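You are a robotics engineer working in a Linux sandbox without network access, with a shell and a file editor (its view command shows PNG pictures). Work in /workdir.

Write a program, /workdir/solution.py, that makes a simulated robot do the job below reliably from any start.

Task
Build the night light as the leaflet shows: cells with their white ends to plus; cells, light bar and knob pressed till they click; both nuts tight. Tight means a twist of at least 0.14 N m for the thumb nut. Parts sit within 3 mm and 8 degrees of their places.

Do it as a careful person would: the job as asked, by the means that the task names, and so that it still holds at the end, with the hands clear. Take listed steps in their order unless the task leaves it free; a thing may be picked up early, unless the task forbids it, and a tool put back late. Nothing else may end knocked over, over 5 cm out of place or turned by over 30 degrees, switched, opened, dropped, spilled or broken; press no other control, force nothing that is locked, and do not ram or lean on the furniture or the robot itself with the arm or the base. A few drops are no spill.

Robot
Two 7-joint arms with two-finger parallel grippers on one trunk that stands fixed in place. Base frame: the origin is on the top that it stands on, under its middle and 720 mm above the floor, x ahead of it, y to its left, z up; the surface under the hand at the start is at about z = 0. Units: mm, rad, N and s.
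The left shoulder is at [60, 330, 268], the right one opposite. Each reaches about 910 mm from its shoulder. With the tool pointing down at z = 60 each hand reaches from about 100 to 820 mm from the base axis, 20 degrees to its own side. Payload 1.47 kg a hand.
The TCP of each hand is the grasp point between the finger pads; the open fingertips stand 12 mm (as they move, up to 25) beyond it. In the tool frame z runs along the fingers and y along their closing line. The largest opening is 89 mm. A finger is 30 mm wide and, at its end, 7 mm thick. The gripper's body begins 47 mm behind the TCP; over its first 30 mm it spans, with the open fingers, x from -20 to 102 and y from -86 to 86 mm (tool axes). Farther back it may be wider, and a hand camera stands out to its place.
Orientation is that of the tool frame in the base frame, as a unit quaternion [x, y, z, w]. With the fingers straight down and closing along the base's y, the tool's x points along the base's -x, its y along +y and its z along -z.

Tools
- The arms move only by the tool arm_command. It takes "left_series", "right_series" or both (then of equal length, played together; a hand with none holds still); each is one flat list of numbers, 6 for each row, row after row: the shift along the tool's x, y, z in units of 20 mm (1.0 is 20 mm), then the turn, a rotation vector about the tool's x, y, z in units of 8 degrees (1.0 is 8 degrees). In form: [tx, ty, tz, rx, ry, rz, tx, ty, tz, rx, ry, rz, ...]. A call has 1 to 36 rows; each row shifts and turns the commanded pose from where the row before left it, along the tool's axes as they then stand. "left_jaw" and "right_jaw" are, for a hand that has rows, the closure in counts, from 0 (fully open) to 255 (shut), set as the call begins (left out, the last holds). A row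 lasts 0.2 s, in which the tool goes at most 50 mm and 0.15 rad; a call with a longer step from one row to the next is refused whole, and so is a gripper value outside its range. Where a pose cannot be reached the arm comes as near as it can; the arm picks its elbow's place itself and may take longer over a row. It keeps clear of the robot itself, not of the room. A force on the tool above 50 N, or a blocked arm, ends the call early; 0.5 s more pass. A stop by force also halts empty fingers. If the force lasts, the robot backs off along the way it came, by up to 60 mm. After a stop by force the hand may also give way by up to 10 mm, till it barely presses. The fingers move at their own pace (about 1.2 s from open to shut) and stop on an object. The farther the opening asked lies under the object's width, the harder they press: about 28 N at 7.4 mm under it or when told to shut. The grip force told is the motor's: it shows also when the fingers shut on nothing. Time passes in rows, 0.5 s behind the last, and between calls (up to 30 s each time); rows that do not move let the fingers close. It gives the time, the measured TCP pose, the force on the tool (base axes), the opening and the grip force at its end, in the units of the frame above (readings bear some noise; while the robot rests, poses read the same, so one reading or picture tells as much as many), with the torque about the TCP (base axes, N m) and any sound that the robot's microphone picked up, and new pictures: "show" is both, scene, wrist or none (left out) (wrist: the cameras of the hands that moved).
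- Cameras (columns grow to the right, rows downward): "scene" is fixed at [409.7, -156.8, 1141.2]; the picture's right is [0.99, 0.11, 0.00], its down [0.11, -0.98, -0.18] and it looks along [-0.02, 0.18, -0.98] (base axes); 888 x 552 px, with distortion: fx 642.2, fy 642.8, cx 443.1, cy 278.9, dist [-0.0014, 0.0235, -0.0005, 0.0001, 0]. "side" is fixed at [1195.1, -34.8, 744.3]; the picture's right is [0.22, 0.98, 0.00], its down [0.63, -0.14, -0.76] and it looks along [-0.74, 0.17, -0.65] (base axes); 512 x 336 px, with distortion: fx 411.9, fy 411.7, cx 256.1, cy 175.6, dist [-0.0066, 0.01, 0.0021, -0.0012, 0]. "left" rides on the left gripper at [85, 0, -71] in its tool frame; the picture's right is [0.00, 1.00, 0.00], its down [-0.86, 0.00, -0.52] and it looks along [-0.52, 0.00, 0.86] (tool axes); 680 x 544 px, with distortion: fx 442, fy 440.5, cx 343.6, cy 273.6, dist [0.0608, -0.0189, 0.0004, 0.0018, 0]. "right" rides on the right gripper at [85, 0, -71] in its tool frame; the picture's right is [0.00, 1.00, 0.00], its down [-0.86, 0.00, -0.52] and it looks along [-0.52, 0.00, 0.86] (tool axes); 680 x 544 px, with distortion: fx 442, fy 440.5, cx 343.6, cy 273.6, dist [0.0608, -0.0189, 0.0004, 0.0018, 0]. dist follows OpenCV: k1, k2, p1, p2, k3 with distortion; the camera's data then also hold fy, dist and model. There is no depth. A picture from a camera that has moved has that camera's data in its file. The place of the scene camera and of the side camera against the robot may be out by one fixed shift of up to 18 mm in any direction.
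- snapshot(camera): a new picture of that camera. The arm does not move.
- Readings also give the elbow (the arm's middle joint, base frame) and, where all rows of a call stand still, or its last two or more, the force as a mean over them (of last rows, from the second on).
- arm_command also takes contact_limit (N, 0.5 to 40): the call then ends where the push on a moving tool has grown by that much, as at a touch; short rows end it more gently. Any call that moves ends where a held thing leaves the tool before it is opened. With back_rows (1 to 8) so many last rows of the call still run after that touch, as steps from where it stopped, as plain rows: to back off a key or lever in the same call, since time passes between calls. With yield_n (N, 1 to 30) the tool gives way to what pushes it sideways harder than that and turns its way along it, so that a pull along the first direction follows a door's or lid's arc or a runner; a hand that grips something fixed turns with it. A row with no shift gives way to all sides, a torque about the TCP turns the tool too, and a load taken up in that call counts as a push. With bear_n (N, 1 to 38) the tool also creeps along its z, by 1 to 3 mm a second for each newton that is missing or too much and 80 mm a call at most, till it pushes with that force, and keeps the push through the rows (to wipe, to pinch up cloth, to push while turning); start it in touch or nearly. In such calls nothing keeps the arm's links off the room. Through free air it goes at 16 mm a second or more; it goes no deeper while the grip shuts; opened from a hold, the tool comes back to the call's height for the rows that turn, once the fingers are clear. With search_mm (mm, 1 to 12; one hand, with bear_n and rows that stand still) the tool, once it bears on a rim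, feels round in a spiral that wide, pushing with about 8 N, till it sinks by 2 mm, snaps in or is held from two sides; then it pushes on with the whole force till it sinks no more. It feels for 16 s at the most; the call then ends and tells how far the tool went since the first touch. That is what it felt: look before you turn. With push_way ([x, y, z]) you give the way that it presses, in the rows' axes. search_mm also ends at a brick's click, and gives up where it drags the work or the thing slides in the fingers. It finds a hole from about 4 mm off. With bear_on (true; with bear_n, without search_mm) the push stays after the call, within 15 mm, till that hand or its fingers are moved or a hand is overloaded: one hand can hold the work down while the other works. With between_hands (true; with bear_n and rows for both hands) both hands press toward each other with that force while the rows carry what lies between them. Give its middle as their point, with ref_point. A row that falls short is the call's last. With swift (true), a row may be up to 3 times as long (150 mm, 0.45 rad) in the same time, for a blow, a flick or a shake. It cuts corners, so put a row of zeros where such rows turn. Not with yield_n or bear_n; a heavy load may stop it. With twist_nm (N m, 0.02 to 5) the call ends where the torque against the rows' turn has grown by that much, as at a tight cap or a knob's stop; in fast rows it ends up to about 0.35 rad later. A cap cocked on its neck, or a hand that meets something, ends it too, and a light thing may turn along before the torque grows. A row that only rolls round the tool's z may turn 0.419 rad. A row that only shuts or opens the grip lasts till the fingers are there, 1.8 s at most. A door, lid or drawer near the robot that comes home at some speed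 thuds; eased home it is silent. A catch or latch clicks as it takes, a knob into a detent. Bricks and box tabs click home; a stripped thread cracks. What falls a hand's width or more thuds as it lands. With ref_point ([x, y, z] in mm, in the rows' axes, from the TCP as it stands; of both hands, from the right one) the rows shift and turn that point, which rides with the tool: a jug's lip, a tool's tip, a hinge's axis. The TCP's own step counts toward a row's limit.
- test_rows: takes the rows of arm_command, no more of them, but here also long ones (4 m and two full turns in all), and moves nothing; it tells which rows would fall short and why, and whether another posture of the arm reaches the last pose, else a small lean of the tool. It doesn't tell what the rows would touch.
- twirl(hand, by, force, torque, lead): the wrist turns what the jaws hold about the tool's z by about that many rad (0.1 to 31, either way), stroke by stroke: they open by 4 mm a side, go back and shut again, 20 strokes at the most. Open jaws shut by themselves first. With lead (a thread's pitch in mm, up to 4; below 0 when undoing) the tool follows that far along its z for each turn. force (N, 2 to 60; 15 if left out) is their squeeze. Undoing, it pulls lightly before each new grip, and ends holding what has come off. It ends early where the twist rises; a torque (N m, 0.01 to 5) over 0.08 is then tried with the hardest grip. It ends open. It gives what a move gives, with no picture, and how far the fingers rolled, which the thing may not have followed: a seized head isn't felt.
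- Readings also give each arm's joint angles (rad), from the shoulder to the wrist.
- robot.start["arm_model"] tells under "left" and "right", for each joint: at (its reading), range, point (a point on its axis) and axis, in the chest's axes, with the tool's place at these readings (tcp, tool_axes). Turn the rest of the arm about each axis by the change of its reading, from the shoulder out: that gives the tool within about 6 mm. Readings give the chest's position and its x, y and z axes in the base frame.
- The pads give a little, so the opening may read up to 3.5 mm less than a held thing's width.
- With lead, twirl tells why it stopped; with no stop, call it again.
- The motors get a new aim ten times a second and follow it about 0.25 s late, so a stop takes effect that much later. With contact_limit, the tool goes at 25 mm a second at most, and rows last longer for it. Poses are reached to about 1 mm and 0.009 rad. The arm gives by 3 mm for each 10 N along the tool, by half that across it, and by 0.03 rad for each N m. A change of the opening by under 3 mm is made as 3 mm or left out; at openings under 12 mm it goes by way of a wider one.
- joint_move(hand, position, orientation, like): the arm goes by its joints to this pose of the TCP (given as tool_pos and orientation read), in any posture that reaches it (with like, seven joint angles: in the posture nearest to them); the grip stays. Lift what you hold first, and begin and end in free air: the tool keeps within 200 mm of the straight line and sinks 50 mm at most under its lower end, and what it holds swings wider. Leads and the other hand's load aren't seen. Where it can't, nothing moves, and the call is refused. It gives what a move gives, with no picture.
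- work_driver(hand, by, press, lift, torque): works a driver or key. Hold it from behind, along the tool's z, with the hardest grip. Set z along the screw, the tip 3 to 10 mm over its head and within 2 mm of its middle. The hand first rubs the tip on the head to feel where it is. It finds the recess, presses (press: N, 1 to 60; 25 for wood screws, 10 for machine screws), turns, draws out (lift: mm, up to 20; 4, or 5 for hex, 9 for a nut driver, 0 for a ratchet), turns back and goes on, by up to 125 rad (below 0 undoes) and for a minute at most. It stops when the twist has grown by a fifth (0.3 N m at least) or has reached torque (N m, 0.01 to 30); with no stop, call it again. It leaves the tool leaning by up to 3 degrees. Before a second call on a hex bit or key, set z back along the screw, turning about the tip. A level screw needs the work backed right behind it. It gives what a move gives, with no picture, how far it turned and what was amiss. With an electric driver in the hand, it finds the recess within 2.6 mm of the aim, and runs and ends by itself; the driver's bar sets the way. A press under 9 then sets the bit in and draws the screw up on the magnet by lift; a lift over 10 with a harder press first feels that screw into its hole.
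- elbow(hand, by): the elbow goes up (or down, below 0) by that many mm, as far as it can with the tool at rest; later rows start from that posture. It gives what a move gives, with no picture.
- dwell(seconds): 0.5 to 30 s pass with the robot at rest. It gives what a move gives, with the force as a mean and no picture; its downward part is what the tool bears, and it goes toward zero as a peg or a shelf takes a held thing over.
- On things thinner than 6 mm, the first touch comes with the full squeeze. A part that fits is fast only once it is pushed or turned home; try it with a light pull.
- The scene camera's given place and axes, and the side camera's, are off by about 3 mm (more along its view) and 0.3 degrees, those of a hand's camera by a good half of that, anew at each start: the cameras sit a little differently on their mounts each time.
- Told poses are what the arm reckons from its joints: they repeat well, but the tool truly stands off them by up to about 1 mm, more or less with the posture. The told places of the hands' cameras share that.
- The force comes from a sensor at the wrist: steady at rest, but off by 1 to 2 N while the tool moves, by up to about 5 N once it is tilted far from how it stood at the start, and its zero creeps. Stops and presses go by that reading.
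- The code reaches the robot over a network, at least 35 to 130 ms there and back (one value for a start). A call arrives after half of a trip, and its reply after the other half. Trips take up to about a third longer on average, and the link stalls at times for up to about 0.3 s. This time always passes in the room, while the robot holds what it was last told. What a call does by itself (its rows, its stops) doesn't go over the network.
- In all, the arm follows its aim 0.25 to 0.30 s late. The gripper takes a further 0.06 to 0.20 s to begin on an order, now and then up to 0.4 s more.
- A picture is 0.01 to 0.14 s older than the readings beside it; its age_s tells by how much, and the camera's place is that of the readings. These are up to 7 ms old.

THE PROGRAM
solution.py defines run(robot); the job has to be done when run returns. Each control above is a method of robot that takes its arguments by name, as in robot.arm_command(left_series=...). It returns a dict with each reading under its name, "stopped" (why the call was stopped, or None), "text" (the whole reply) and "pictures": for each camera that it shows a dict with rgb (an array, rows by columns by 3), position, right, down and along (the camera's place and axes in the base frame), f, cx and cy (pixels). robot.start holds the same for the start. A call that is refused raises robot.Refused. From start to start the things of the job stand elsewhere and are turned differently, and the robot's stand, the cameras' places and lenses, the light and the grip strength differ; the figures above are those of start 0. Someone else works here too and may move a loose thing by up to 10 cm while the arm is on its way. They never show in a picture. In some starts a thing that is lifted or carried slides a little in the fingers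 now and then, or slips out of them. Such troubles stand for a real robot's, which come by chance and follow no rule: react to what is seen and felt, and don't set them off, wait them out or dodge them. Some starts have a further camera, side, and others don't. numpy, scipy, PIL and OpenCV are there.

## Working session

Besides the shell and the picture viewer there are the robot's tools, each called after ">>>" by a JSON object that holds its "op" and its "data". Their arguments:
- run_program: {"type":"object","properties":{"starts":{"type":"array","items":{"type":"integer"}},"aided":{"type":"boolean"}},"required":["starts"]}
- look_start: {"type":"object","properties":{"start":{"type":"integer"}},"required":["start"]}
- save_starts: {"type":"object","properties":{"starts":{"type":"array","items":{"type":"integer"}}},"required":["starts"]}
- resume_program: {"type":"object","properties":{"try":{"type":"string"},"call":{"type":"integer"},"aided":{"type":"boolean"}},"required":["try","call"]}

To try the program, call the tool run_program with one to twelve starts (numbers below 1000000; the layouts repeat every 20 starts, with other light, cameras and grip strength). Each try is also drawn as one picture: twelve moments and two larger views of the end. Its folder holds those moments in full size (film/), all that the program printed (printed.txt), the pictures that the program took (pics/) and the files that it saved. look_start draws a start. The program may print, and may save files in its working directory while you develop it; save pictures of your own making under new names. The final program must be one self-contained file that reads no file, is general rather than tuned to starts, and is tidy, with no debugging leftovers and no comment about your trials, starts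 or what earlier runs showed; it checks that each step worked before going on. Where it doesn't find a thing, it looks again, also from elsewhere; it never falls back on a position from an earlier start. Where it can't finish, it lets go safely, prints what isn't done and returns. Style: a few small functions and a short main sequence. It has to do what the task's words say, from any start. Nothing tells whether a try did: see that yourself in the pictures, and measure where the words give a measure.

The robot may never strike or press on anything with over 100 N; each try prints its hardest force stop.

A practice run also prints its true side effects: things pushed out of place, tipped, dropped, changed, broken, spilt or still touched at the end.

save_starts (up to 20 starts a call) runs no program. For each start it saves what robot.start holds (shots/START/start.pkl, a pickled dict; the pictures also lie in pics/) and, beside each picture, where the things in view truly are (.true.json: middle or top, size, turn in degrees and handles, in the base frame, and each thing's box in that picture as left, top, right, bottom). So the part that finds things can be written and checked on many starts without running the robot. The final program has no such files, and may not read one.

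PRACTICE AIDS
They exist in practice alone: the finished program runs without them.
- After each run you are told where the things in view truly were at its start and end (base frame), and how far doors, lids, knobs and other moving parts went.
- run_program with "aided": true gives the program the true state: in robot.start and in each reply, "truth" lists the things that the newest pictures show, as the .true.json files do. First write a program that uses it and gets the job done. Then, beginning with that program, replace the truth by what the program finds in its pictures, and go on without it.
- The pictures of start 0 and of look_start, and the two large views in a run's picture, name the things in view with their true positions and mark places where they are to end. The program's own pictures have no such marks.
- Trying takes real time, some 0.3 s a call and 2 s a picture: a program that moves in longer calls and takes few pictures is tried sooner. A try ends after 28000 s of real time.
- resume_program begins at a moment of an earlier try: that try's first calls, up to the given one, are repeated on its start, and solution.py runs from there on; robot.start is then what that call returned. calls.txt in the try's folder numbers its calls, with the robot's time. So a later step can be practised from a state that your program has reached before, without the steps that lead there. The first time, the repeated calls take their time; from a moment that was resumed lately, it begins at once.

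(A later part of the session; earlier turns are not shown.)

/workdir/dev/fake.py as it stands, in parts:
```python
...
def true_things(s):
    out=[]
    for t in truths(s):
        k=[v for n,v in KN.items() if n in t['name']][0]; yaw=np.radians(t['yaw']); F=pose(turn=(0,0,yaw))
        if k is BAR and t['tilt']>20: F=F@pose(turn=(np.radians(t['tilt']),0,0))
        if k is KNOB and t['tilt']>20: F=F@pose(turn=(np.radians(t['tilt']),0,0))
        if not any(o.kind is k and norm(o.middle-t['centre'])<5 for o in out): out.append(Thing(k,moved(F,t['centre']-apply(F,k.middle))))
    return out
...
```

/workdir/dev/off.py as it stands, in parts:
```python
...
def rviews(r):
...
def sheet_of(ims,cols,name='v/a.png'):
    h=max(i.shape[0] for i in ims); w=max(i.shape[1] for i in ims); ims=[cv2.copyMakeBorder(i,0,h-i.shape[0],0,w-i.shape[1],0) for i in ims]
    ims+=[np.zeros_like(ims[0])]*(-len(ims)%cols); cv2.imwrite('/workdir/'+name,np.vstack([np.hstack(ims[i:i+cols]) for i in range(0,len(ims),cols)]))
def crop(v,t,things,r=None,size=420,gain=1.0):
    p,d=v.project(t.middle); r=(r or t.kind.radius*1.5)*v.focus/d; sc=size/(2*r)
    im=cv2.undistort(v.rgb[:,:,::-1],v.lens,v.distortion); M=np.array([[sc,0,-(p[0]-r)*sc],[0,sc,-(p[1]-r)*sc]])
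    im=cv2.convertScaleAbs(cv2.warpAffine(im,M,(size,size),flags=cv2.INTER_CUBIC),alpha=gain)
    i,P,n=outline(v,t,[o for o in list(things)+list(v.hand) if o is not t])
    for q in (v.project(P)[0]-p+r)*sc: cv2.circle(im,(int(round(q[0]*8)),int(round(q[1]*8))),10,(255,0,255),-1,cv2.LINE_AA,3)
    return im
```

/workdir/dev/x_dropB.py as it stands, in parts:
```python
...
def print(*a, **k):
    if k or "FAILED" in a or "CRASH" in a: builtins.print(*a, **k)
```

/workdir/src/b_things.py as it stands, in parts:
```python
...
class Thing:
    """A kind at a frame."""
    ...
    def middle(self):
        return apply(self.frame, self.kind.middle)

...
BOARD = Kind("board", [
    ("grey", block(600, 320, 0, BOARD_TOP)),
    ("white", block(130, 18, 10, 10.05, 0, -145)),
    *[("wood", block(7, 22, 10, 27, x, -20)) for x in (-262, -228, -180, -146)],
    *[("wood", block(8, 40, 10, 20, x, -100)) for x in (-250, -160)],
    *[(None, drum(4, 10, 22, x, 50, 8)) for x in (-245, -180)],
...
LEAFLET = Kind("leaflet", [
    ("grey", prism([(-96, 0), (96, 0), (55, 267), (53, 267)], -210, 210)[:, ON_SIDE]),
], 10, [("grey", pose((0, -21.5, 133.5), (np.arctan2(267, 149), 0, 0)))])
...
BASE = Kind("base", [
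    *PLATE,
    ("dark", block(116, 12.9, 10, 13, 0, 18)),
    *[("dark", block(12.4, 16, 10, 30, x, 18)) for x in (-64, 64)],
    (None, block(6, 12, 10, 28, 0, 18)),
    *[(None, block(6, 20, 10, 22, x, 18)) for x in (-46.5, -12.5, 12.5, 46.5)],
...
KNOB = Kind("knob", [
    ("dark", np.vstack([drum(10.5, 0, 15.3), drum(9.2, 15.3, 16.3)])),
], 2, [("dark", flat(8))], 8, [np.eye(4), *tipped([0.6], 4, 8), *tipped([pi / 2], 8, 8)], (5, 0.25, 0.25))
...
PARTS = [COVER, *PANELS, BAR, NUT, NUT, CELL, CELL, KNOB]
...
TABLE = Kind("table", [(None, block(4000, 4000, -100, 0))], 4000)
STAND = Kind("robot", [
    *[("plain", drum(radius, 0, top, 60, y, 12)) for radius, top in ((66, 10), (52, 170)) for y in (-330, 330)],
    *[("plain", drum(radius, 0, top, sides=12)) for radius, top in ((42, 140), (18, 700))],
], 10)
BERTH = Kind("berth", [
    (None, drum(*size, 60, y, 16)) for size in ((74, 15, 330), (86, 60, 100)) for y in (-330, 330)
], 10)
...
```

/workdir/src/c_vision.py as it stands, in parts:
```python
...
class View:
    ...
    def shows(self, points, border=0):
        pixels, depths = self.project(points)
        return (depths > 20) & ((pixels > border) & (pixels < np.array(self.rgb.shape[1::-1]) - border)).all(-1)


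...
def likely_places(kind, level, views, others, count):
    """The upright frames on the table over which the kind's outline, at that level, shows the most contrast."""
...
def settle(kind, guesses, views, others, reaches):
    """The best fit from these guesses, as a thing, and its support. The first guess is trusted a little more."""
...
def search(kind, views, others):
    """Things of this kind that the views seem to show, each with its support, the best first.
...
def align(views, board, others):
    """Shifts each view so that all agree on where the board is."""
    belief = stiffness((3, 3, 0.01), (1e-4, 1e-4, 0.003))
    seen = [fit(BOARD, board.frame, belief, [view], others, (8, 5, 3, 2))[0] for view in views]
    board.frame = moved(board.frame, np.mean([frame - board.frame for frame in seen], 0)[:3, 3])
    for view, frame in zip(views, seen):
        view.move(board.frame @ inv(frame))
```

```bash
cd /workdir; sed -n 290,520p src/f_steps.py; cat dev/dbg.py; cat dev/x_dropB.py
```

```text
    def look_from(tool):
        bench.travel(arm, tool)
        view = arm.look()
        refit_held(arm, view, grasp)
        return view

    def merit(tool):
        return bench.posture(arm, tool) is not None, bench.room(arm.hand(tool), 20), anchor.local(tool[:3, 3])[1]

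    entry = HANDLING[arm.held.kind].entry
    sides = [over_seat(arm, anchor, seat, entry + 30) @ pose((0, side, 0)) for side in (-45, 45)]
    view = look_from(max(sides, key=merit))
    if not bench.refit(anchor, [view], reaches=(8, 5, 3, 1.5, 0.8)):
        raise Trouble(f"the {anchor.kind.name} is not where it was")
    bench.refit(anchor, [view, look_from(over_seat(arm, anchor, seat, entry + 14))], reaches=(3, 1.5, 0.8))


def sink(arm, seated, slack):
    """Lowers the tool gently toward that frame, and tells whether it came within the slack."""
    for _ in range(3):
        arm.touch((0, 0, (seated - arm.tool)[2, 3] - 3))
        if (arm.tool - seated)[2, 3] < slack:
            return True
        arm.push(4)
    return False


def put(bench, arm, anchor, seat):
    """Lowers the held part into its seat and leaves it gripped. Where it does not go in, tries a little aside."""
    kind, handling, grasp = arm.held.kind, HANDLING[arm.held.kind], arm.grasp
    for offset in sorted(grid(*[either_way(1, 2)] * 2), key=norm)[:13]:
        sight_seat(bench, arm, anchor, seat, grasp)
        if kind in PANELS:
            tap_rim(arm, over_seat(arm, anchor, seat, SLOT_DEPTH, 6))
        arm.reach(over_seat(arm, anchor, seat, handling.entry + 5) @ pose((*offset, 0)))
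        if sink(arm, over_seat(arm, anchor, seat, 0), handling.slack):
            return
        arm.move(raised(arm.aim, handling.entry + 8), 4)
    raise Trouble(f"the {kind.name} does not go in")


def top_of(thing):
    return thing.surface[:, 2].max()


def come_over(bench, thing, gaps, height):
    """Brings the handiest arm over the thing; returns it, and the tool frame with the fingertips at that height."""
    place = (*thing.middle[:2], height + tip_reach(gaps[1]))
    tools = [downward(place, yaw_of(bench.base.frame) + n * pi / 2) for n in range(4)]
    best = cheapest(bench, tools, gaps, thing)
    arm = min(best, key=lambda arm: best[arm][0] + 0.7 * (arm is not bench.out))
    if best[arm][0] == np.inf:
        raise Trouble(f"the {thing.kind.name} is out of reach")
    above = raised(tools[best[arm][1]], top_of(thing) - height + 5)
    arm.grip(gaps[0])
    bench.travel(arm, raised(above, 30))
    arm.reach(above)
    return arm, tools[best[arm][1]]


def drag(bench, part):
    """Slides a small part or a fallen panel under the fingertips to where they can get round it or at its tab."""
    arm, tool = come_over(bench, part, (0, 0), top_of(part) if part.kind in SMALL else part.middle[2] + 2)

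    def frees(shift):
        way = [Thing(thing.kind, moved(thing.frame, shift * share + (0, 0, 3)))
               for share in np.linspace(1, 0.1, 10) for thing in (part, *arm.hand(tool))]
        needs = [Thing(CLEARINGS[1], pose((*way[0].middle[:2], 4)))] if part.kind in SMALL else [
            Thing(hand_kind(TAB + 13), way[0].frame @ grip) for _, _, grip in TAB_GRIPS[:4]]
        return any(bench.room([need], 7, part) >= 7 for need in needs) and bench.room(way, 1, part) >= least

    least = min(1, bench.room([Thing(part.kind, raised(part.frame, 3))], 2, part) - 1)
    shifts = sorted(grid(*[np.arange(-120, 121, 10)] * 2, [0]), key=lambda shift: norm(shift) + 20 * bench.whim())
    shift = next(filter(frees, shifts), None)
    if shift is not None and arm.touch((0, 0, (tool - arm.tool)[2, 3] - 5)):
        arm.push(8)
        arm.move(moved(arm.aim, shift), 4)
        arm.push(0)
        part.frame = moved(part.frame, shift)
    arm.move(raised(arm.aim, 45))
    return shift is not None


def press(bench, thing):
    """Presses the part with shut fingers till it clicks."""
    arm, _ = come_over(bench, thing, (0, 0), top_of(thing))
    clicks = arm.clicks
    touched = arm.touch((0, 0, -10))
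    for force in range(5, 45 * touched, 5):
        arm.push(force)
        if arm.clicks > clicks and force >= 20:
            break
    arm.push(5)
    arm.push(0)
    arm.move(raised(arm.aim, 45))
    return touched


def turn_nut(arm):
    """One stroke on a gripped nut, bearing on it to hold the base still. Tells whether the nut is tight."""
    arm.push(10)
    tight = arm.roll(4, 0.12, twist_nm=0.06)
    if tight:
        for force in (10, 18, 22):
            arm.push(force)
        tight = arm.roll(0.8, 0.02, twist_nm=0.2)
    arm.push(0)
    return tight


def tighten(bench, nut):
    """Screws the nut down stroke by stroke, and tells whether it came tight."""
    arm, tool = come_over(bench, nut, (32, 22), bench.base.frame[2, 3] + 54)
    tight, strokes = False, 0 if arm.touch((0, 0, (tool - arm.tool)[2, 3])) else 16
    while strokes and not tight:
        arm.roll(-2 - arm.inward * arm.joints[6])
        arm.reach(moved(arm.aim, (tool - arm.aim)[:3, 3]))
        arm.grip(0)
        strokes = (strokes - 1) * (abs(arm.gap - 21.5) < 2)
        tight = strokes and turn_nut(arm)
        arm.grip(32)
    arm.move(raised(arm.tool, 45))
    return tight


# --------------------------------------------------------------------------------------------------------------- job

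STEPS = [
    (CELL, (29.5, 18, 14.1)), (CELL, (-29.5, 18, 14.1)), (BAR, (0, 18, 23)), (COVER, (0, 18, 10)),
    (NUT, (-84, 18, 48)), (NUT, (84, 18, 48)), (KNOB, (0, -30, 13)),
    *[(kind, (0, y, 40)) for kind, y in zip(PANELS, (3, 18, 33))],
]
FASTEN = {CELL: press, BAR: press, KNOB: press, NUT: tighten}


def height_in_seat(thing, target):
    """How far the part stands above its seat; infinite where it is not in the seat's mouth, or the wrong way round."""
    miss = thing.middle - apply(target, thing.kind.middle)
    askew = min(angle_between(target @ turn, thing.frame) for turn in HANDLING[thing.kind].turns)
    return miss[2] if norm(miss[:2]) < 2.8 and askew < 0.25 and -3 < miss[2] < HANDLING[thing.kind].slack else np.inf


def move_aside(bench, thing):
    """Takes the part to a free spot, or first the loose part that keeps the fingers from it."""
    near = [part for kind in (*SMALL, BAR, COVER) for part in bench.loose(kind) if part.room_to(thing, 25) < 25]
    for part in dict.fromkeys([thing, *sorted(near, key=lambda part: part.room_to(thing, 25))]):
        plan = plan_removal(bench, part)
        if plan.arm:
            pick(bench, part, plan)
            set_down(bench, plan.arm, free_spot(bench, plan.arm))
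        if plan.arm or (part.kind in PANELS and abs(part.frame[2, 1]) > 0.8 and drag(bench, part)):
            return
    if thing.kind not in SMALL or not drag(bench, thing):
        raise Trouble(f"no grip was found for the {thing.kind.name}")


def bring(bench, thing, seat):
    """Puts the part in its seat; where it is awkward to grip as that needs, it is only moved aside."""
    target, handling = bench.base.frame @ seat, HANDLING[thing.kind]
    plan, passing = plan_grip(bench, thing, handling.grips, target), plan_grip(bench, thing, handling.passing)
    if passing.cost + 10 < plan.cost:
        plan = passing
    elif not plan.arm or (20 if thing.kind in PANELS else 5) < plan.cost >= plan_removal(bench, thing).cost + 5:
        return move_aside(bench, thing)
    pick(bench, thing, plan)
    if plan is passing:
        hand_over(bench, plan.arm, target)
    put(bench, bench.out, bench.base, seat @ plan.put_turn)
    bench.out.grasp = bench.out.grasp @ inv(plan.put_turn)
    return release(bench.out)


def let_go(bench):
    """Puts a part that is still in the fingers back in its stand or where it was taken, or else down where it is."""
    arm = bench.out
    if not (arm and arm.held):
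        return
    try:
        arm.move(raised(arm.tool, 40), 5)
        if arm.held.kind in PANELS and arm.grasp[2, 2] < -0.95:
            put(bench, arm, bench.board, STANDS[PANELS.index(arm.held.kind)])
            release(arm)
        else:
            set_down(bench, arm, arm.taken_at)
    except Trouble:
        if arm.held:
            arm.touch((0, 0, -arm.tool[2, 3]))
            release(arm)


def install(bench, kind, seat):
    """Brings a part of this kind to its seat and fastens it, till a look shows it there."""
    thing, fastened, bench.setbacks = bench.next_part(kind), False, 0
    for attempt in range(14):
        try:
            if attempt and fastened is None:
                bench.locate(bench.base)
            bench.locate(thing)
            height = height_in_seat(thing, bench.base.frame @ seat)
            if height < 2.5 and (fastened or kind not in FASTEN):
                return bench.build_in(thing)
            if height < np.inf and kind in FASTEN:
                fastened = FASTEN[kind](bench, thing)
            else:
                fastened = False
                bring(bench, thing, seat)
        except Trouble as trouble:
            print(trouble)
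            let_go(bench)
            fastened, bench.setbacks = None, bench.setbacks + 1
            if bench.setbacks > 5:
                break
    raise Trouble(f"the {kind.name} could not be put in its place")


def run(robot):
    bench, to_do = Bench(robot), list(STEPS)
    try:
        bench.take_stock()
        for kind, place in STEPS:
            install(bench, kind, pose(place))
            to_do.pop(0)
    except (Trouble, robot.Refused) as trouble:
        print(f"{trouble}; not done:", ", ".join(kind.name for kind, _ in to_do))
        let_go(bench)
    try:
        bench.park()
    except Trouble as trouble:
        print(trouble)


# ---- debugging appendix (not part of the final program)
import time as _time, traceback as _tb, pickle as _pk
_LOG = open("log.txt", "w", buffering=1)
_S = dict(calls=0, clock=0.0, truth={}, views=[], t0=_time.time())
_NAMES = {'board': 'board', 'leaflet': 'leaflet', 'base': 'light base', 'light bar': 'bar', 'thumb nut': 'nut'}
def _f(a, n=1): return '[' + ' '.join(f'{x:.{n}f}' for x in np.ravel(a)) + ']'
def _log(*a): print(f"#{_S['calls']} {_S['clock']:.0f}s", *a, file=_LOG)
def _fr(kind, F): return f"{_f(apply(F, kind.middle))} yaw {np.degrees(np.arctan2(-F[0,1], F[1,1])):.1f} lean {np.degrees(lean_of(F)):.1f}"
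def _vs(kind, F):
    c = [t for t in _S['truth'].get(_NAMES.get(kind.name, kind.name), [])]
    if not c: return ''
    t = min(c, key=lambda t: norm(t['centre'] - apply(F, kind.middle)))
    return f" | d {_f(apply(F, kind.middle) - t['centre'])} yaw {t['yaw']:.0f} tilt {t['tilt']}"
class _Robot:
    def __init__(s, robot): s.r = robot; s.start = robot.start; s.note(robot.start)
    def note(s, r):
        _S['clock'] = r.get('clock', _S['clock'])
        for k in ('board', 'leaflet', 'light base', 'cover', 'bar', 'nut', 'cell', 'knob', 'forest panel', 'mountain panel', 'sun panel'):
            c = [t for t in r.get('truth', []) if k in t['name'].replace('night light kit', 'kit')]
            if c: _S['truth'][k] = c
    def __getattr__(s, name):
        def call(**k):
            _S['calls'] += 1
            try: r = getattr(s.r, name)(**k)
            except s.r.Refused as e:
                _log('REFUSED', name, e); raise
            s.note(r)
            x = ' | '.join(l for l in r['text'].split('\n') if l and not l.startswith(('left_', 'right_', 'chest', 'clock', 'left joints', 'right joints', 'picture')))
            if x and (r['stopped'] or 'heard' in x or 'reach' in x): _log('    >>', x[:200])
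            return r
        return s.r.Refused if name == 'Refused' else call
def _wrap(owner, name, after):
    g = globals(); f = g[name] if owner is None else getattr(owner, name)
    def w(*a, **k):
        t = _time.process_time(); r = f(*a, **k); m = after(r, *a, **k)
        dt = _time.process_time() - t
        if m: _log(m + (f' ({dt:.0f} cpu)' if dt > 3 else ''))
        return r
    if owner is None: g[name] = w
    else: setattr(owner, name, w)
def _st(a): return f"{a.side[0]} {_f(a.tool[:3,3])} gap {a.gap} F {_f(a.force - a.zero)} Mz {a.moment[2]}"
_wrap(None, 'search', lambda r, kind, views, others: f"search {kind.name} {r[0][1]:.2f} {_fr(kind, r[0][0].frame)}{_vs(kind, r[0][0].frame)}")
_settle = settle
def settle(kind, guesses, views, others, reaches):
    r = _settle(kind, guesses, views, others, reaches); _S['support'] = r[1]; _S['found'] = r[0].frame; return r
_wrap(Bench, 'refit', lambda r, b, t, views, *a, **k: f"  refit {t.kind.name} n{len(views)} {_S['support']:.2f} {_fr(t.kind, _S['found'])}{_vs(t.kind, _S['found'])}")
_fit = fit
def fit(*a, **k):
    r = _fit(*a, **k); _S['fit'] = r; return r
_wrap(None, 'refit_held', lambda r, a, v, g: f"  held {r:.2f} in tool {_f(apply(a.grasp, a.held.kind.middle))} turn {_f(np.degrees(turn_of(a.grasp @ inv(_S['held0']))))} {_fr(a.held.kind, v.hand[1].frame)}{_vs(a.held.kind, v.hand[1].frame)}")
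_wrap(None, 'plan_grip', lambda r, b, t, c, *a: c and f"plan {t.kind.name} {'direct' if a else 'passing' if c is HANDLING[t.kind].passing else 'detour'} {r.cost:.1f} " + (f"{r.arm.side} gap {r.gap:.0f} grip {_f(r.grip[:3,3])} z {_f(r.grip[:3,2],2)} tool z {_f((t.frame @ r.take_turn @ r.grip)[:3,2],2)}" if r.arm else ''))
_wrap(None, 'release', lambda r, a: "released")
_wrap(None, 'height_in_seat', lambda r, t, T: f"seat? {t.kind.name} {r:.1f} miss {_f(t.middle - apply(T, t.kind.middle))}")
def _picked(r, b, t, p):
    a = p.arm; _S['held0'] = a.grasp; return f"picked {t.kind.name} last look {_S['fit'][1]:.2f} {_fr(t.kind, t.frame)} in tool {_f(apply(a.grasp, t.kind.middle))} gap {a.gap} F {_f(a.force - a.zero)}"
_wrap(None, 'take', _picked)
_wrap(None, 'tap_rim', lambda r, a, t: f"   tapped {_f(apply(a.grasp, a.held.kind.middle))}")
_wrap(None, 'drag', lambda r, *a: f'dragged {r}')
_wrap(None, 'hand_over', lambda r, *a: 'handed over')
_wrap(Bench, 'follow', lambda r, b, a, g: f"   go {a.side[0]} {_f(g[:3,3],0)} q {_f(a.joints)} links {b.link_room(a, a.joints):.0f}")
_wrap(Arm, 'reach', lambda r, a, g: f"   reach err {_f((a.tool - g)[:3,3])} {_st(a)}")
_wrap(Arm, 'touch', lambda r, a, s: f"   touch {r} {_st(a)}")
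_wrap(Arm, 'push', lambda r, a, f: f"   push {f} {_st(a)}")
_wrap(Arm, 'roll', lambda r, a, ang, *x, **k: f"   roll {ang:.2f} {r} yaw {yaw_of(a.tool):.2f} j1 {a.joints[0]:.1f} j7 {a.joints[6]:.2f} links {_S['bench'].link_room(a, a.joints):.0f} {_st(a)}")
_wrap(Arm, 'calibrate', lambda r, a, v: f"calibrate {_f((a.camera - CAMERA)[:3,3], 2)} {_S['fit'][1]:.2f}")
_wrap(None, 'install', lambda r, b, k, *a: f"=== DONE {k.name}")
def _kn(k): return k.name + ('/c' if k is COVERED_BASE else '')
def _looked(v, a):
    _S['views'].append(dict(call=_S['calls'], side=a.side, frame=v.frame, tool=a.tool, gap=a.gap, held=a.held and (_kn(a.held.kind), a.grasp),
        things=[(_kn(t.kind), t.frame) for t in _S['bench'].others()], truth=a.reply.get('truth')))
    _pk.dump(_S['views'], open('views.pkl', 'wb'))
_wrap(Arm, 'look', _looked)
_wrap(Bench, '__init__', lambda r, b, robot: _S.update(bench=b))
_Ti = Trouble.__init__
def _ti(s, m): _log('!!! TROUBLE', m, _S.get('shut') if 'caught' in m else ''); _Ti(s, m)
_wrap(Arm, 'grip', lambda r, a, g: _S.update(shut=a.gap) if g == 0 else None)
Trouble.__init__ = _ti
_run = run
def run(robot):
    try: _run(_Robot(robot))
    except Exception:
        _log(_tb.format_exc()); print('CRASH', _tb.format_exc()[-300:])
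    _log(f'END real {_time.time() - _S["t0"]:.0f} cpu {_time.process_time():.0f}')

# ---- drop drill: lets each part fall once on its way, to exercise the recovery
_put, _dropped = put, set()
def put(bench, arm, anchor, seat):
    thing = arm.held
    if thing in _dropped or thing.kind not in _DROP or anchor is not bench.base: return _put(bench, arm, anchor, seat)
    _dropped.add(thing); rng = np.random.default_rng(int(abs(arm.tool[:3, 3].sum()) * 1000))
    goal = raised(anchor.frame @ seat @ inv(arm.grasp), HANDLING[thing.kind].entry + 30)
    q = bench.posture(arm, goal); f = rng.uniform(0.15, 0.8)
    mid = arm.chain(arm.joints + f * (q - arm.joints))[2]; mid = raised(mid, max(0, max(goal[2, 3], arm.tool[2, 3]) + 10 - mid[2, 3]))
    while bench.room(arm.hand(mid), 12) < 12: mid = raised(mid, 10)
    bench.travel(arm, mid)
    d = (goal - mid)[:3, 3] * (1, 1, 0); d = inv(mid)[:3, :3] @ d / norm(d) * rng.uniform(4, 14)
    arm.held = None; thing.frame = raised(arm.tool @ arm.grasp, (arm.taken_at - arm.tool)[2, 3])
    arm.send([np.r_[d, 0, 0, 0]] * 3, arm.gap + 8); arm.aim = arm.tool; arm.send([STILL] * 5)
    raise Trouble(f"DRILL dropped {thing.kind.name} at {_f(mid[:3, 3], 0)}")
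_DROP = PARTS
STEPS = [STEPS[0], STEPS[2], STEPS[3], (NUT, (84, 18, 52)), *STEPS[6:]]
FASTEN[NUT] = lambda bench, nut: True
_install = install
def install(bench, kind, seat):
    try: _install(bench, kind, seat)
    except Trouble as t:
        print('FAILED', t)
        if kind is COVER: raise
import builtins
def print(*a, **k):
    if k or "FAILED" in a or "CRASH" in a: builtins.print(*a, **k)
```

```bash
cd /workdir; cat dev/s7.py; cat dev/s8.py; cat dev/s9.py; cat dev/off.py; ls runs | tail -40; cat tr.sh res.sh
```

```text
import os
os.environ['OMP_NUM_THREADS']=os.environ['OPENBLAS_NUM_THREADS']='1'
from fake import *
cv2.setNumThreads(1)
for r in sys.argv[1:]:
    s=int(r.split('start')[1]); TT=true_things(s); V=rviews(r)[:4]; known=[Thing(TABLE),Thing(STAND),Thing(BERTH)]; t0=time.time()
    b=search(BOARD,V,known)[0][0]; align(V,b,known); T=known+[b]; T.append(search(LEAFLET,V,T)[0][0]); out=[]
    for kind in (BASE,*PARTS):
        F=search(kind,V,T); th,sup=F[0]; T.append(th); d=min(norm(t.middle-th.middle) for t in TT if t.kind is kind)
        if d>8 or sup<.6: out.append(f"{kind.name[:3]} {sup:.2f}"+(f" OFF{d:.0f}@z{th.middle[2]:.0f}" if d>8 else '')+(f" lean{np.degrees(lean_of(th.frame)):.0f}" if lean_of(th.frame)>.7 else ''))
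    old=[l.split() for l in open(rundir(r)+'/log.txt') if ' search ' in l][2:13]
    print(s,'; '.join(out),f'{time.time()-t0:.0f}s',flush=True)
from fake import *
r='029_start178'; TT=true_things(178); V=rviews(r)[:4]; known=[Thing(TABLE),Thing(STAND),Thing(BERTH)]
b=search(BOARD,V,known)[0][0]; align(V,b,known); T=known+[b]; T.append(search(LEAFLET,V,T)[0][0])
for kind in (BASE,*PARTS[:-1]): T.append(search(kind,V,T)[0][0])
F=search(KNOB,V,T); print([t.middle.round() for t in TT if t.kind is KNOB])
for th,s in F[:5]: print(' ',th.middle.round(),round(s,2),[len(outline(v,th,T+v.hand)[0]) for v in V])
sheet_of([crop(v,th,T,50,350) for th,_ in F[:2] for v in V],4)
from off import *
HUES={"green":lambda r,g,b:g/np.maximum(r,b),"blue":lambda r,g,b:b/np.maximum(r,g),"yellow":lambda r,g,b:np.minimum(r,g)/b}
def tint(thing,views):
    kind=thing.kind; shade=kind.slices[0][0]
    pts=np.vstack([0.7*c+0.3*c.mean(0) for s,c in zip(kind.shades,kind.corners) if s==shade]); pts=apply(thing.frame,pts)
    return [np.percentile(HUES[shade](*(sample(v.rgb,v.project(pts[None])[0])[0].T+1.0)),60) for v in views]
if __name__=='__main__':
  res={}
  for d in sorted(glob.glob('/workdir/runs/0[23]*/views.pkl')):
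    r=d.split('/')[-2]
    if int(r[:3]) not in (29,34,36) or r[-3:] in ('220','160','223','226'): continue
    V=rviews(r)
    for i in range(5,len(V)-1):
        a,b=V[i-1],V[i]
        if b.call-a.call>3 or a.d['held'] or b.d['held'] or b.gap<80 if False else (b.call-a.call>3 or a.d['held'] or b.d['held'] or min(a.d['gap'],b.d['gap'])<80): continue
        for t in V[i+1].things:
            if t.kind in (CELL,NUT,*PANELS) and all(norm(v.project(t.middle)[0]-(343,273))<25 for v in (a,b)):
                res.setdefault(t.kind.name,[]).append((round(max(tint(t,[a,b])),2),r[-3:],b.call))
  for k,v in res.items(): print(k,len(v),sorted(v)[:24 if k=="cell" else 0],np.median([x[0] for x in v]))
"""offline helpers: load the program's pieces and the saved pictures"""
import sys,json,glob,re,time,os
sys.path.insert(0,'/workdir')
exec(compile(''.join(open(f).read() for f in sorted(glob.glob('/workdir/src/*.py'))),'all','exec'),globals())
from mont import mont
CAM=np.eye(4); s_=0.517; c_=np.sqrt(1-s_**2)
CAM[:3,:3]=np.column_stack([(0,1,0),(-c_,0,-s_),(-s_,0,c_)]); CAM[:3,3]=(85,0,-70.5)
def rundir(r): return glob.glob(f'/workdir/runs/{r:03d}_*')[0] if isinstance(r,int) else '/workdir/runs/'+r
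def pic(r,name):
    d=rundir(r); j=json.load(open(f'{d}/pics/{name}.json')); j['rgb']=cv2.imread(f'{d}/pics/{name}.png')[:,:,::-1].copy(); return j
def mkview(r,name,gap=89,shift=(0,0,0)):
    j=pic(r,name); F=np.eye(4); F[:3,:3]=Rotation.from_matrix(np.column_stack([j['right'],j['down'],j['along']])).as_matrix(); F[:3,3]=j['position']
    tool=F@inv(CAM); v=View(j,moved(F,tool[:3,:3]@shift),[Thing(hand_kind(gap),tool)]); v.name=name; v.tool=tool; return v
def shots(s):
    tags=[l.split('[')[0][5:].strip() for l in open(f'/workdir/runs/008_start{s}/printed.txt') if l.startswith('SHOT')]
    p=sorted(f.split('/')[-1][:-4] for f in glob.glob(f'/workdir/runs/008_start{s}/pics/*.png') if not f.split('/')[-1].startswith('000'))
    return list(zip(tags,p))
def truths(s):
    out={}
    for f in glob.glob(f'/workdir/shots/{s%20}/pics/*.true.json')+glob.glob(f'/workdir/shots/{s%20+20}/pics/*.true.json'):
        for t in json.load(open(f))['things']: out[(t['name'],tuple(t['centre']))]=t
    return list(out.values())
def draw(v,things,sc=1.5,gain=1.0,only=None):
    im=cv2.undistort(v.rgb[:,:,::-1],v.lens,v.distortion); im=cv2.convertScaleAbs(cv2.resize(im,None,fx=sc,fy=sc,interpolation=cv2.INTER_CUBIC),alpha=gain)
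    for t in (only or things):
        i,p,n=outline(v,t,[o for o in list(things)+list(v.hand) if o is not t])
        for q in (v.project(p)[0]+.5)*sc-.5: cv2.circle(im,(int(round(q[0]*8)),int(round(q[1]*8))),6,(255,0,255),-1,cv2.LINE_AA,3)
    return im
def yawd(F): return np.degrees(np.arctan2(F[1,0],F[0,0]))
def tilt_of(F): return np.degrees(np.arccos(np.clip(F[2,2],-1,1)))
STARTS=(41,42,45,46,48,50,51,54,55,57)
def calib(r,names):
    vs=[View(pic(r,n),CAM.copy(),[]) for n in names]
    F,s=fit(OPEN_FINGERS,np.eye(4),stiffness((3,3,3),(1e-5,)*3),vs,[],(5,4,3,2,1,.6))
    return -F[:3,3],s
def load(s):
    r=f'008_start{s}'; sh=shots(s); cal={c:calib(r,[p for t,p in sh[:6] if c in p]) for c in ('left','right')}
    return [(t,mkview(r,p,shift=cal[p[4:]][0])) for t,p in sh],cal
import pickle
KINDS={k.name:k for k in (BOARD,LEAFLET,BASE,COVER,BAR,CELL,KNOB,NUT,*PANELS,TABLE,STAND,UNSEEN,BERTH)}
KINDS['base/c']=COVERED_BASE
def rviews(r):
    out=[]
    names=sorted((f.split('/')[-1][:-4] for f in glob.glob(rundir(r)+'/pics/*.png') if '/000_' not in f),key=lambda n:int(n.split('_')[0]))
    for d,name in zip(pickle.load(open(rundir(r)+'/views.pkl','rb')),names):
        hand=[Thing(hand_kind(round(d['gap'])),d['tool'])]+([Thing(KINDS[d['held'][0]],d['tool']@d['held'][1])] if d['held'] else [])
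        v=View(pic(r,name),d['frame'],hand); v.d=d; v.call=d['call']; v.things=[Thing(COVERED_BASE if n=='base' and not any(m in ('cell','light bar') for m,_ in d['things']) else KINDS[n],F) for n,F in d['things'] if n in KINDS and n!='unseen']; out.append(v)
    for v in out:
        w=[w for w in out if w.d['side']==v.d['side']]
        if len(w)>2 and w.index(v)<2: v.frame=v.d['tool']@inv(w[-1].d['tool'])@w[-1].frame
    return out
def sheet_of(ims,cols,name='v/a.png'):
    h=max(i.shape[0] for i in ims); w=max(i.shape[1] for i in ims); ims=[cv2.copyMakeBorder(i,0,h-i.shape[0],0,w-i.shape[1],0) for i in ims]
    ims+=[np.zeros_like(ims[0])]*(-len(ims)%cols); cv2.imwrite('/workdir/'+name,np.vstack([np.hstack(ims[i:i+cols]) for i in range(0,len(ims),cols)]))
def crop(v,t,things,r=None,size=420,gain=1.0):
    p,d=v.project(t.middle); r=(r or t.kind.radius*1.5)*v.focus/d; sc=size/(2*r)
    im=cv2.undistort(v.rgb[:,:,::-1],v.lens,v.distortion); M=np.array([[sc,0,-(p[0]-r)*sc],[0,sc,-(p[1]-r)*sc]])
    im=cv2.convertScaleAbs(cv2.warpAffine(im,M,(size,size),flags=cv2.INTER_CUBIC),alpha=gain)
    i,P,n=outline(v,t,[o for o in list(things)+list(v.hand) if o is not t])
    for q in (v.project(P)[0]-p+r)*sc: cv2.circle(im,(int(round(q[0]*8)),int(round(q[1]*8))),10,(255,0,255),-1,cv2.LINE_AA,3)
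    return im
030_start173
031_start173
032_start122
033_start200
033_start201
033_start202
033_start203
033_start204
033_start205
033_start206
033_start207
033_start208
033_start209
033_start210
033_start211
034_start212
034_start213
034_start214
034_start215
034_start216
034_start217
034_start218
034_start219
034_start220
035_start221
035_start225
035_start227
035_start234
036_start222
036_start223
036_start224
036_start226
036_start228
036_start229
036_start230
036_start231
036_start232
036_start233
036_start235
036_start236
#!/bin/bash
# tr.sh RUN_START from_pattern nlines
grep -Ev "${4:-go [rl] |reach err|touch|push|roll|>> |calibrate|refit board}" runs/$1/log.txt | awk -v p="$2" '$0~p{f=1} f' | cut -c1-200 | head -${3:-30}
#!/bin/bash
# res.sh RUN call from to : build a solution that restores the bench and does STEPS[from:to]
python dev/mkstate.py $1 $2 > dev/x_r2.py
cat >> dev/x_r2.py <<E2
def _run(robot):
    b=restore(robot)
    try:
        for kind,place in STEPS[$3:$4]: install(b,kind,pose(place))
    except Trouble as t: print('FAILED',t); let_go(b)
    b.park()
E2
./mk.sh dev/x_r2.py
```

```bash
cd /workdir; cat dev/synth.py; cat dev/fake.py
```

```text
"""kinematic dry run of the real steps on random layouts"""
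import os
os.environ['OMP_NUM_THREADS']=os.environ['OPENBLAS_NUM_THREADS']='1'
import fake, off
from fake import *
G=off.__dict__
BOARDS=[(417,7,45),(453,42,45),(490,0,90),(490,100,90)]
def layout(seed):
    d=np.random.default_rng(seed); x,y,a=BOARDS[d.choice(4,p=(.35,.1,.2,.35))]; Bf=pose((x,y,0),(0,0,np.radians(a)))
    board=Thing(BOARD,Bf); fix=[Thing(STAND)]
    while True:
        lf=Thing(LEAFLET,Bf@pose((d.uniform(-115,135),d.uniform(286,324),0),(0,0,d.uniform(-.1,.1))))
        if lf.room_to(fix[0],8)>=8: break
    th=[board,lf,Thing(BASE,Bf@pose((0,-30,10)))]+[Thing(k,Bf@p) for k,p in zip(PANELS,STANDS)]+[Thing(NUT,Bf@pose((u,50,22))) for u in (-245,-180)]
    for k,home,keep in ((COVER,(0,105),.4),(BAR,(-205,-100),.05),(CELL,(-245,-20),0),(CELL,(-163,-20),0),(KNOB,(-120,50),0)):
        for _ in range(500):
            if k is COVER and d.random()<keep: p,yaw=home,0
            elif d.random()<(.2 if k is COVER else .3): p,yaw=(d.uniform(-390,170),d.uniform(-200,195)),d.uniform(0,2*pi)
            else: p,yaw=home+d.normal(0,1,2)*((30,20) if k is COVER else (80,80)),d.uniform(0,2*pi)
            if p[1]<-205: continue
            F=Bf@pose((*p,0),(0,0,yaw)); t=Thing(k,raised(F,floor_under(apply(F,k.middle),[board])-(6.7 if False else 0)))
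            if k is KNOB and d.random()<.2: t.frame=t.frame@pose((0,0,10.5),(pi/2,0,0))@pose((0,0,-8))
            if k is BAR and t.room_to(board,0)<-1: t.frame=raised(t.frame,5)
            if t.middle[0]>70 and t.room_to(board,0)>-1.5 and all(t.room_to(o,8)>=8 for o in th[1:]+fix): th.append(t); break
        else: raise SystemExit('no room')
    return th
LOG=[]
def settle_down(b,t):
    F=t.frame; m=t.middle; z=floor_under(m,[b.board]); lean=lean_of(F)
    if t.kind in SMALL: F=levelled(F,t.kind.middle,0 if t.kind is CELL else 2); lean=lean_of(F)
    if lean<.6 or t.kind is CELL: N_=pose((0,0,z),(0,0,np.arctan2(F[1,0],F[0,0])))
    elif t.kind in (KNOB,NUT) and lean<2.4: N_=pose((0,0,z+10.5),(0,0,np.arctan2(F[1,0],F[0,0])))@pose(turn=(pi/2,0,0))@pose((0,0,-8))
    else: return
    t.frame=moved(N_,(m-apply(N_,t.kind.middle))*(1,1,0))
def k_take(b,t,p):
    a=p.arm; goal=t.frame@p.take_turn@p.grip; a.move(goal); a.gap=p.widths[1]; a.held,a.taken_at,a.grasp=t,goal,inv(goal)@t.frame@p.take_turn
    LOG.append(f"{t.kind.name[:3]}:{a.side[0]}{p.cost:.0f}")
_sd=set_down
def k_set_down(b,a,tool):
    t=a.held; b.travel(a,raised(tool,35)); a.move(tool); release(a); settle_down(b,t); LOG.append('>')
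def k_sink(a,seated,slack): a.move(seated); return True
def k_locate(b,t): b.look_at(t,b.look_at(t,[]))
def k_press(b,t): a,_=come_over(b,t,(0,0),top_of(t)); a.move(raised(a.tool,45)); return True
def k_tighten(b,t): a,_=come_over(b,t,(32,22),64); a.move(raised(a.tool,45)); return True
def k_move(a,g,*x,**k):
    q=a.solve(g,a.joints)
    if q is not None: a.joints=q
    a.tool=a.aim=g
_sh=drag
def k_shove(b,t):
    r=_sh(b,t); LOG.append(f'SHOVE{int(r)}'); return r
Arm.push=lambda *a:None
G.update(drag=k_shove,take=k_take,set_down=k_set_down,sink=k_sink,refit_held=lambda *a:1,tap_rim=lambda *a:None,print=lambda *a:LOG.append('!!'+str(a[0])+'!!'))
G['FASTEN'].update({CELL:k_press,BAR:k_press,KNOB:k_press,NUT:k_tighten})
Bench.locate=k_locate; Bench.refit=lambda *a,**k:True; Arm.reach=k_move; Arm.touch=lambda a,s:k_move(a,moved(a.aim,s)) or True
def bench_of(seed):
    b=Bench(Rb(1+seed%19))
    for a in b.arms: a.move(raised(a.tool,380-a.tool[2,3]))
    b.survey(); b.things.pop(); b.things+=layout(seed); b.base=b.loose(BASE)[0]; b.board=b.loose(BOARD)[0]; return b
def describe(b):
    return f"B{b.board.frame[:2,3].round()} "+' '.join(f"{t.kind.name[:3]}({b.board.local(t.middle)[0]:.0f},{b.board.local(t.middle)[1]:.0f},{np.degrees(yaw_of(inv(b.board.frame)@t.frame)):.0f})" for t in b.things if t.kind in (LEAFLET,COVER,BAR,CELL,KNOB))
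def dry(seed,n=7):
    LOG.clear(); t0=time.time(); b=bench_of(seed); head=describe(b); ok='ok'
    try:
        b.locate(b.base)
        for kind,place in STEPS[:n]: install(b,kind,pose(place))
    except Trouble as e: ok=f'FAIL {e}'
    return f"{seed} {ok} | {' '.join(LOG)} | {time.time()-t0:.0f}s"+(f" | {head}" if '!!' in ''.join(LOG) or ok!='ok' else '')
if __name__=='__main__':
    for seed in (range(*map(int,sys.argv[1].split(':'))) if ':' in sys.argv[1] else map(int,sys.argv[1:])): print(dry(seed,10 if seed%4==0 else 7),flush=True)
"""kinematic dry run of the planner on true layouts"""
from off import *
import pickle
KN={'board':BOARD,'leaflet':LEAFLET,'light base':BASE,'cover':COVER,'bar':BAR,'cell':CELL,'knob':KNOB,'nut':NUT,**{k.name:k for k in PANELS}}
def true_things(s):
    out=[]
    for t in truths(s):
        k=[v for n,v in KN.items() if n in t['name']][0]; yaw=np.radians(t['yaw']); F=pose(turn=(0,0,yaw))
        if k is BAR and t['tilt']>20: F=F@pose(turn=(np.radians(t['tilt']),0,0))
        if k is KNOB and t['tilt']>20: F=F@pose(turn=(np.radians(t['tilt']),0,0))
        if not any(o.kind is k and norm(o.middle-t['centre'])<5 for o in out): out.append(Thing(k,moved(F,t['centre']-apply(F,k.middle))))
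    return out
class Rb:
    def __init__(s,n): s.start=pickle.load(open(f'/workdir/shots/{n%20}/start.pkl','rb'))
def swing(a,q,g): a.joints=q; a.tool=a.aim=g; N[0]+=1
def move(a,g,*x,**k):
    q=a.solve(g,a.joints)
    if q is not None: a.joints=q
    a.tool=a.aim=g
N=[0]; Arm.swing=swing; Arm.move=move
def look(a):
    class V: frame=a.tool@CAMERA
    return V
Arm.grip=lambda a,g:setattr(a,"gap",g); Arm.look=look; Arm.calibrate=lambda a,v:None
def bench_for(s):
    b=Bench(Rb(s))
    for a in b.arms: a.move(raised(a.tool,380-a.tool[2,3]))
    b.survey(); b.things.pop(); b.things+=true_things(s); b.base=(b.loose(BASE) or [None])[0]; b.board=(b.loose(BOARD) or [0])[0]; return b
def bench_at(r,call):
    s=int(r.split('start')[1]); b=Bench(Rb(s))
    for a in b.arms: a.move(raised(a.tool,380-a.tool[2,3]))
    b.survey(); b.park(); V=pickle.load(open(rundir(r)+'/views.pkl','rb')); d=[v for v in V if v['call']>call][0]
    b.things=[Thing(KINDS[n],F) for n,F in d['things'] if n in KINDS]; b.base=[t for t in b.things if t.kind.name=='base'][0]; b.board=b.loose(BOARD)[0]; return b
def show(p,t): return f"{p.cost:.1f} "+(f"{p.arm.side[0]} gap {p.gap:.0f} at {p.grip[:3,3].round()} z {p.grip[:3,2].round(2)} world {(t.frame@p.take_turn@p.grip)[:3,2].round(2)}" if p.arm else '')
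if __name__=='__main__':
  for s in map(int,sys.argv[1:]):
    b=bench_for(s); out=[]; t0=time.time()
    if not b.base: continue
    b.look_at(b.base,b.look_at(b.base,[]))
    for kind,place in STEPS:
        try:
            anchor=b.base; th=max(b.loose(kind),key=lambda t:t.middle[2]); b.look_at(th,b.look_at(th,[]))
            if kind in (KNOB,NUT): th.frame=levelled(th.frame,kind.middle,2)
            for _ in range(2):
                H=HANDLING[kind]; plan,det=plan_grip(b,th,H.grips,anchor.frame@pose(place)),plan_grip(b,th,H.grips+H.spare); direct=plan.cost<det.cost+5
                if not direct: plan=det
                if not plan.arm: raise Trouble('no grip')
                arm=plan.arm; T=th.frame@plan.take_turn@plan.grip
                arm.gap=plan.gap; b.travel(arm,T@pose((0,0,-45))); arm.gap=plan.width; arm.held=th; arm.grasp=inv(plan.grip); b.things.remove(th); arm.move(T@pose((0,0,-50)))
                out.append(f"{kind.name[:3]}{'' if direct else '>'}:{arm.side[0]}{plan.cost:.0f}"+(f"({plan.gap:.0f}/{plan.grip[0,3]:.0f}/{180-np.degrees(lean_of(T)):.0f})" if plan.cost>2.5 else ''))
                if direct: break
                G=free_spot(b,arm); b.travel(arm,raised(G,35)); F=G@arm.grasp; out.append(f'[lean {np.degrees(lean_of(F)):.0f}]'); arm.held=None; arm.move(G@pose((0,0,-55)))
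                th=Thing(kind,pose((*apply(F,kind.middle)[:2],10),(0,0,np.arctan2(F[1,0],F[0,0])))); b.things.append(th)
            G=anchor.frame@pose(place)@plan.put_turn@plan.grip
            b.travel(arm,raised(G,HANDLING[kind].entry+14)); arm.held=None; arm.move(raised(G,60))
        except Trouble as e: out.append(f'{kind.name[:3]}:**{e}**'); b.things.remove(th) if th in b.things else 0
        for a in b.arms: a.held=None
        th=Thing(kind,anchor.frame@pose(place)); b.things.append(th); b.build_in(th)
    print(s,' '.join(out),f'{time.time()-t0:.0f}s',N[0],flush=True); N[0]=0
```

```bash
cd /workdir; grep -E "search knob|TROUBLE|refit knob" runs/029_start178/log.txt | head; cd dev; cat > s10.py <<'EOF'
from fake import *
r=sys.argv[1]; s=int(r.split('start')[1]); TT=true_things(s); V=rviews(r)[:4]; known=[Thing(TABLE),Thing(STAND),Thing(BERTH)]
b=search(BOARD,V,known)[0][0]; align(V,b,known); T=known+[b]; T.append(search(LEAFLET,V,T)[0][0])
for kind in (BASE,*PARTS[:-1]): T.append(search(kind,V,T)[0][0])
k=[t for t in TT if t.kind is KNOB][0]
print(k.middle,[v.shows(k.middle) for v in V], settle(KNOB,[k.frame],V,T,(4,2,2,1))[1])
print([p[:2,3] for p in likely_places(KNOB,8,V,T,10)])
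F=search(KNOB,V,T)
for th,s in F[:6]: print(' ',th.middle.round(),round(s,2))
sheet_of([crop(v,k,T,60,300) for v in V],4)
EOF
python s10.py 029_start178
```

```text
#16 26s search knob 0.41 [499.0 -204.2 11.2] yaw -171.6 lean 90.9 | d [-164.0 -200.2 3.2] yaw 106 tilt 0
#26 70s   refit knob n2 0.33 [499.3 -208.2 10.9] yaw -0.2 lean 92.7 | d [-163.7 -204.2 2.9] yaw 106 tilt 0
#26 70s search knob 0.49 [801.9 -190.6 11.5] yaw 168.6 lean 91.5 | d [138.9 -186.6 3.5] yaw 106 tilt 0
#37 94s   refit knob n2 0.30 [802.2 -190.2 9.9] yaw -22.5 lean 89.4 | d [139.2 -186.2 1.9] yaw 106 tilt 0
#42 102s   refit knob n2 0.32 [785.3 -190.1 13.3] yaw -50.2 lean 89.2 | d [122.3 -186.1 5.3] yaw 106 tilt 0
#46 110s   refit knob n2 0.26 [767.5 -191.3 10.1] yaw -156.5 lean 93.1 | d [104.5 -187.3 2.1] yaw 106 tilt 0
#59 132s search knob 0.35 [398.0 300.0 20.1] yaw 2.0 lean 95.9 | d [-265.0 304.0 12.1] yaw 106 tilt 0
#71 152s search knob 0.67 [662.2 -3.4 5.1] yaw -0.5 lean 1.3 | d [-0.8 0.6 -2.9] yaw 106 tilt 0
#84 174s   refit knob n2 0.73 [662.7 -3.9 5.4] yaw -1.4 lean 3.9 | d [-0.3 0.1 -2.6] yaw 106 tilt 0
#524 1064s   refit knob n2 0.74 [663.3 -4.1 6.6] yaw -18.9 lean 0.9 | d [0.3 -0.1 -1.4] yaw 106 tilt 0
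[663.  -4.   8.] [np.False_, np.True_, np.False_, np.True_] 0.9110963377258479
[array([ 498., -202.]), array([398., 336.]), array([572., 280.]), array([502., 274.]), array([356., 128.]), array([390., 334.]), array([568., 272.]), array([568., 318.]), array([358.,  68.]), array([660.,  -2.])]
  [485. 334.  64.] 0.5
  [ 500. -209.    8.] 0.44
  [ 499. -204.   11.] 0.41
  [397. 329.  20.] 0.34
  [392. 320.  38.] 0.33
  [348.  41.  38.] 0.26
```

```bash
cd /workdir/dev; (time python synth.py 9 47 53 57 70 82 224 236) 2>&1 | cut -c1-330
```

```text
9 ok | cel:r2 cel:r1 > cel:r1 lig:r0 cov:r0 thu:r0 thu:l1 SHOVE1 kno:l0 | 75s
47 ok | cel:l0 > cel:l1 cel:r2 lig:r1 cov:r0 thu:r0 thu:l1 kno:l0 > kno:r4 > kno:l1 | 22s
53 ok | cel:l1 > cel:l1 cel:l4 > cel:l1 lig:l3 cov:l1 thu:l0 thu:l0 kno:l3 | 23s
57 ok | cel:r1 cel:r1 lig:r1 cov:r0 thu:r0 thu:l1 kno:l1 > kno:l3 > kno:l0 | 20s
70 ok | cel:l1 cel:l3 lig:l0 cov:l1 thu:l0 thu:l0 kno:l1 > kno:l3 > kno:l0 | 16s
82 ok | SHOVE1 cel:r2 cel:r0 lig:r2 cov:r0 thu:r0 thu:l1 kno:l0 | 22s
224 ok | cel:r3 > cel:r1 cel:r1 lig:r3 cov:r0 thu:r0 thu:r0 kno:r17 > kno:r4 > kno:r0 for:l0 mou:l2 sun:l0 | 37s
236 ok | cel:l6 > cel:l1 cel:l0 > cel:l1 lig:r1 cov:r0 thu:r0 thu:l1 kno:r1 for:l1 mou:l3 sun:l1 | 21s

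real	3m54.880s
user	3m52.585s
sys	0m0.190s
```

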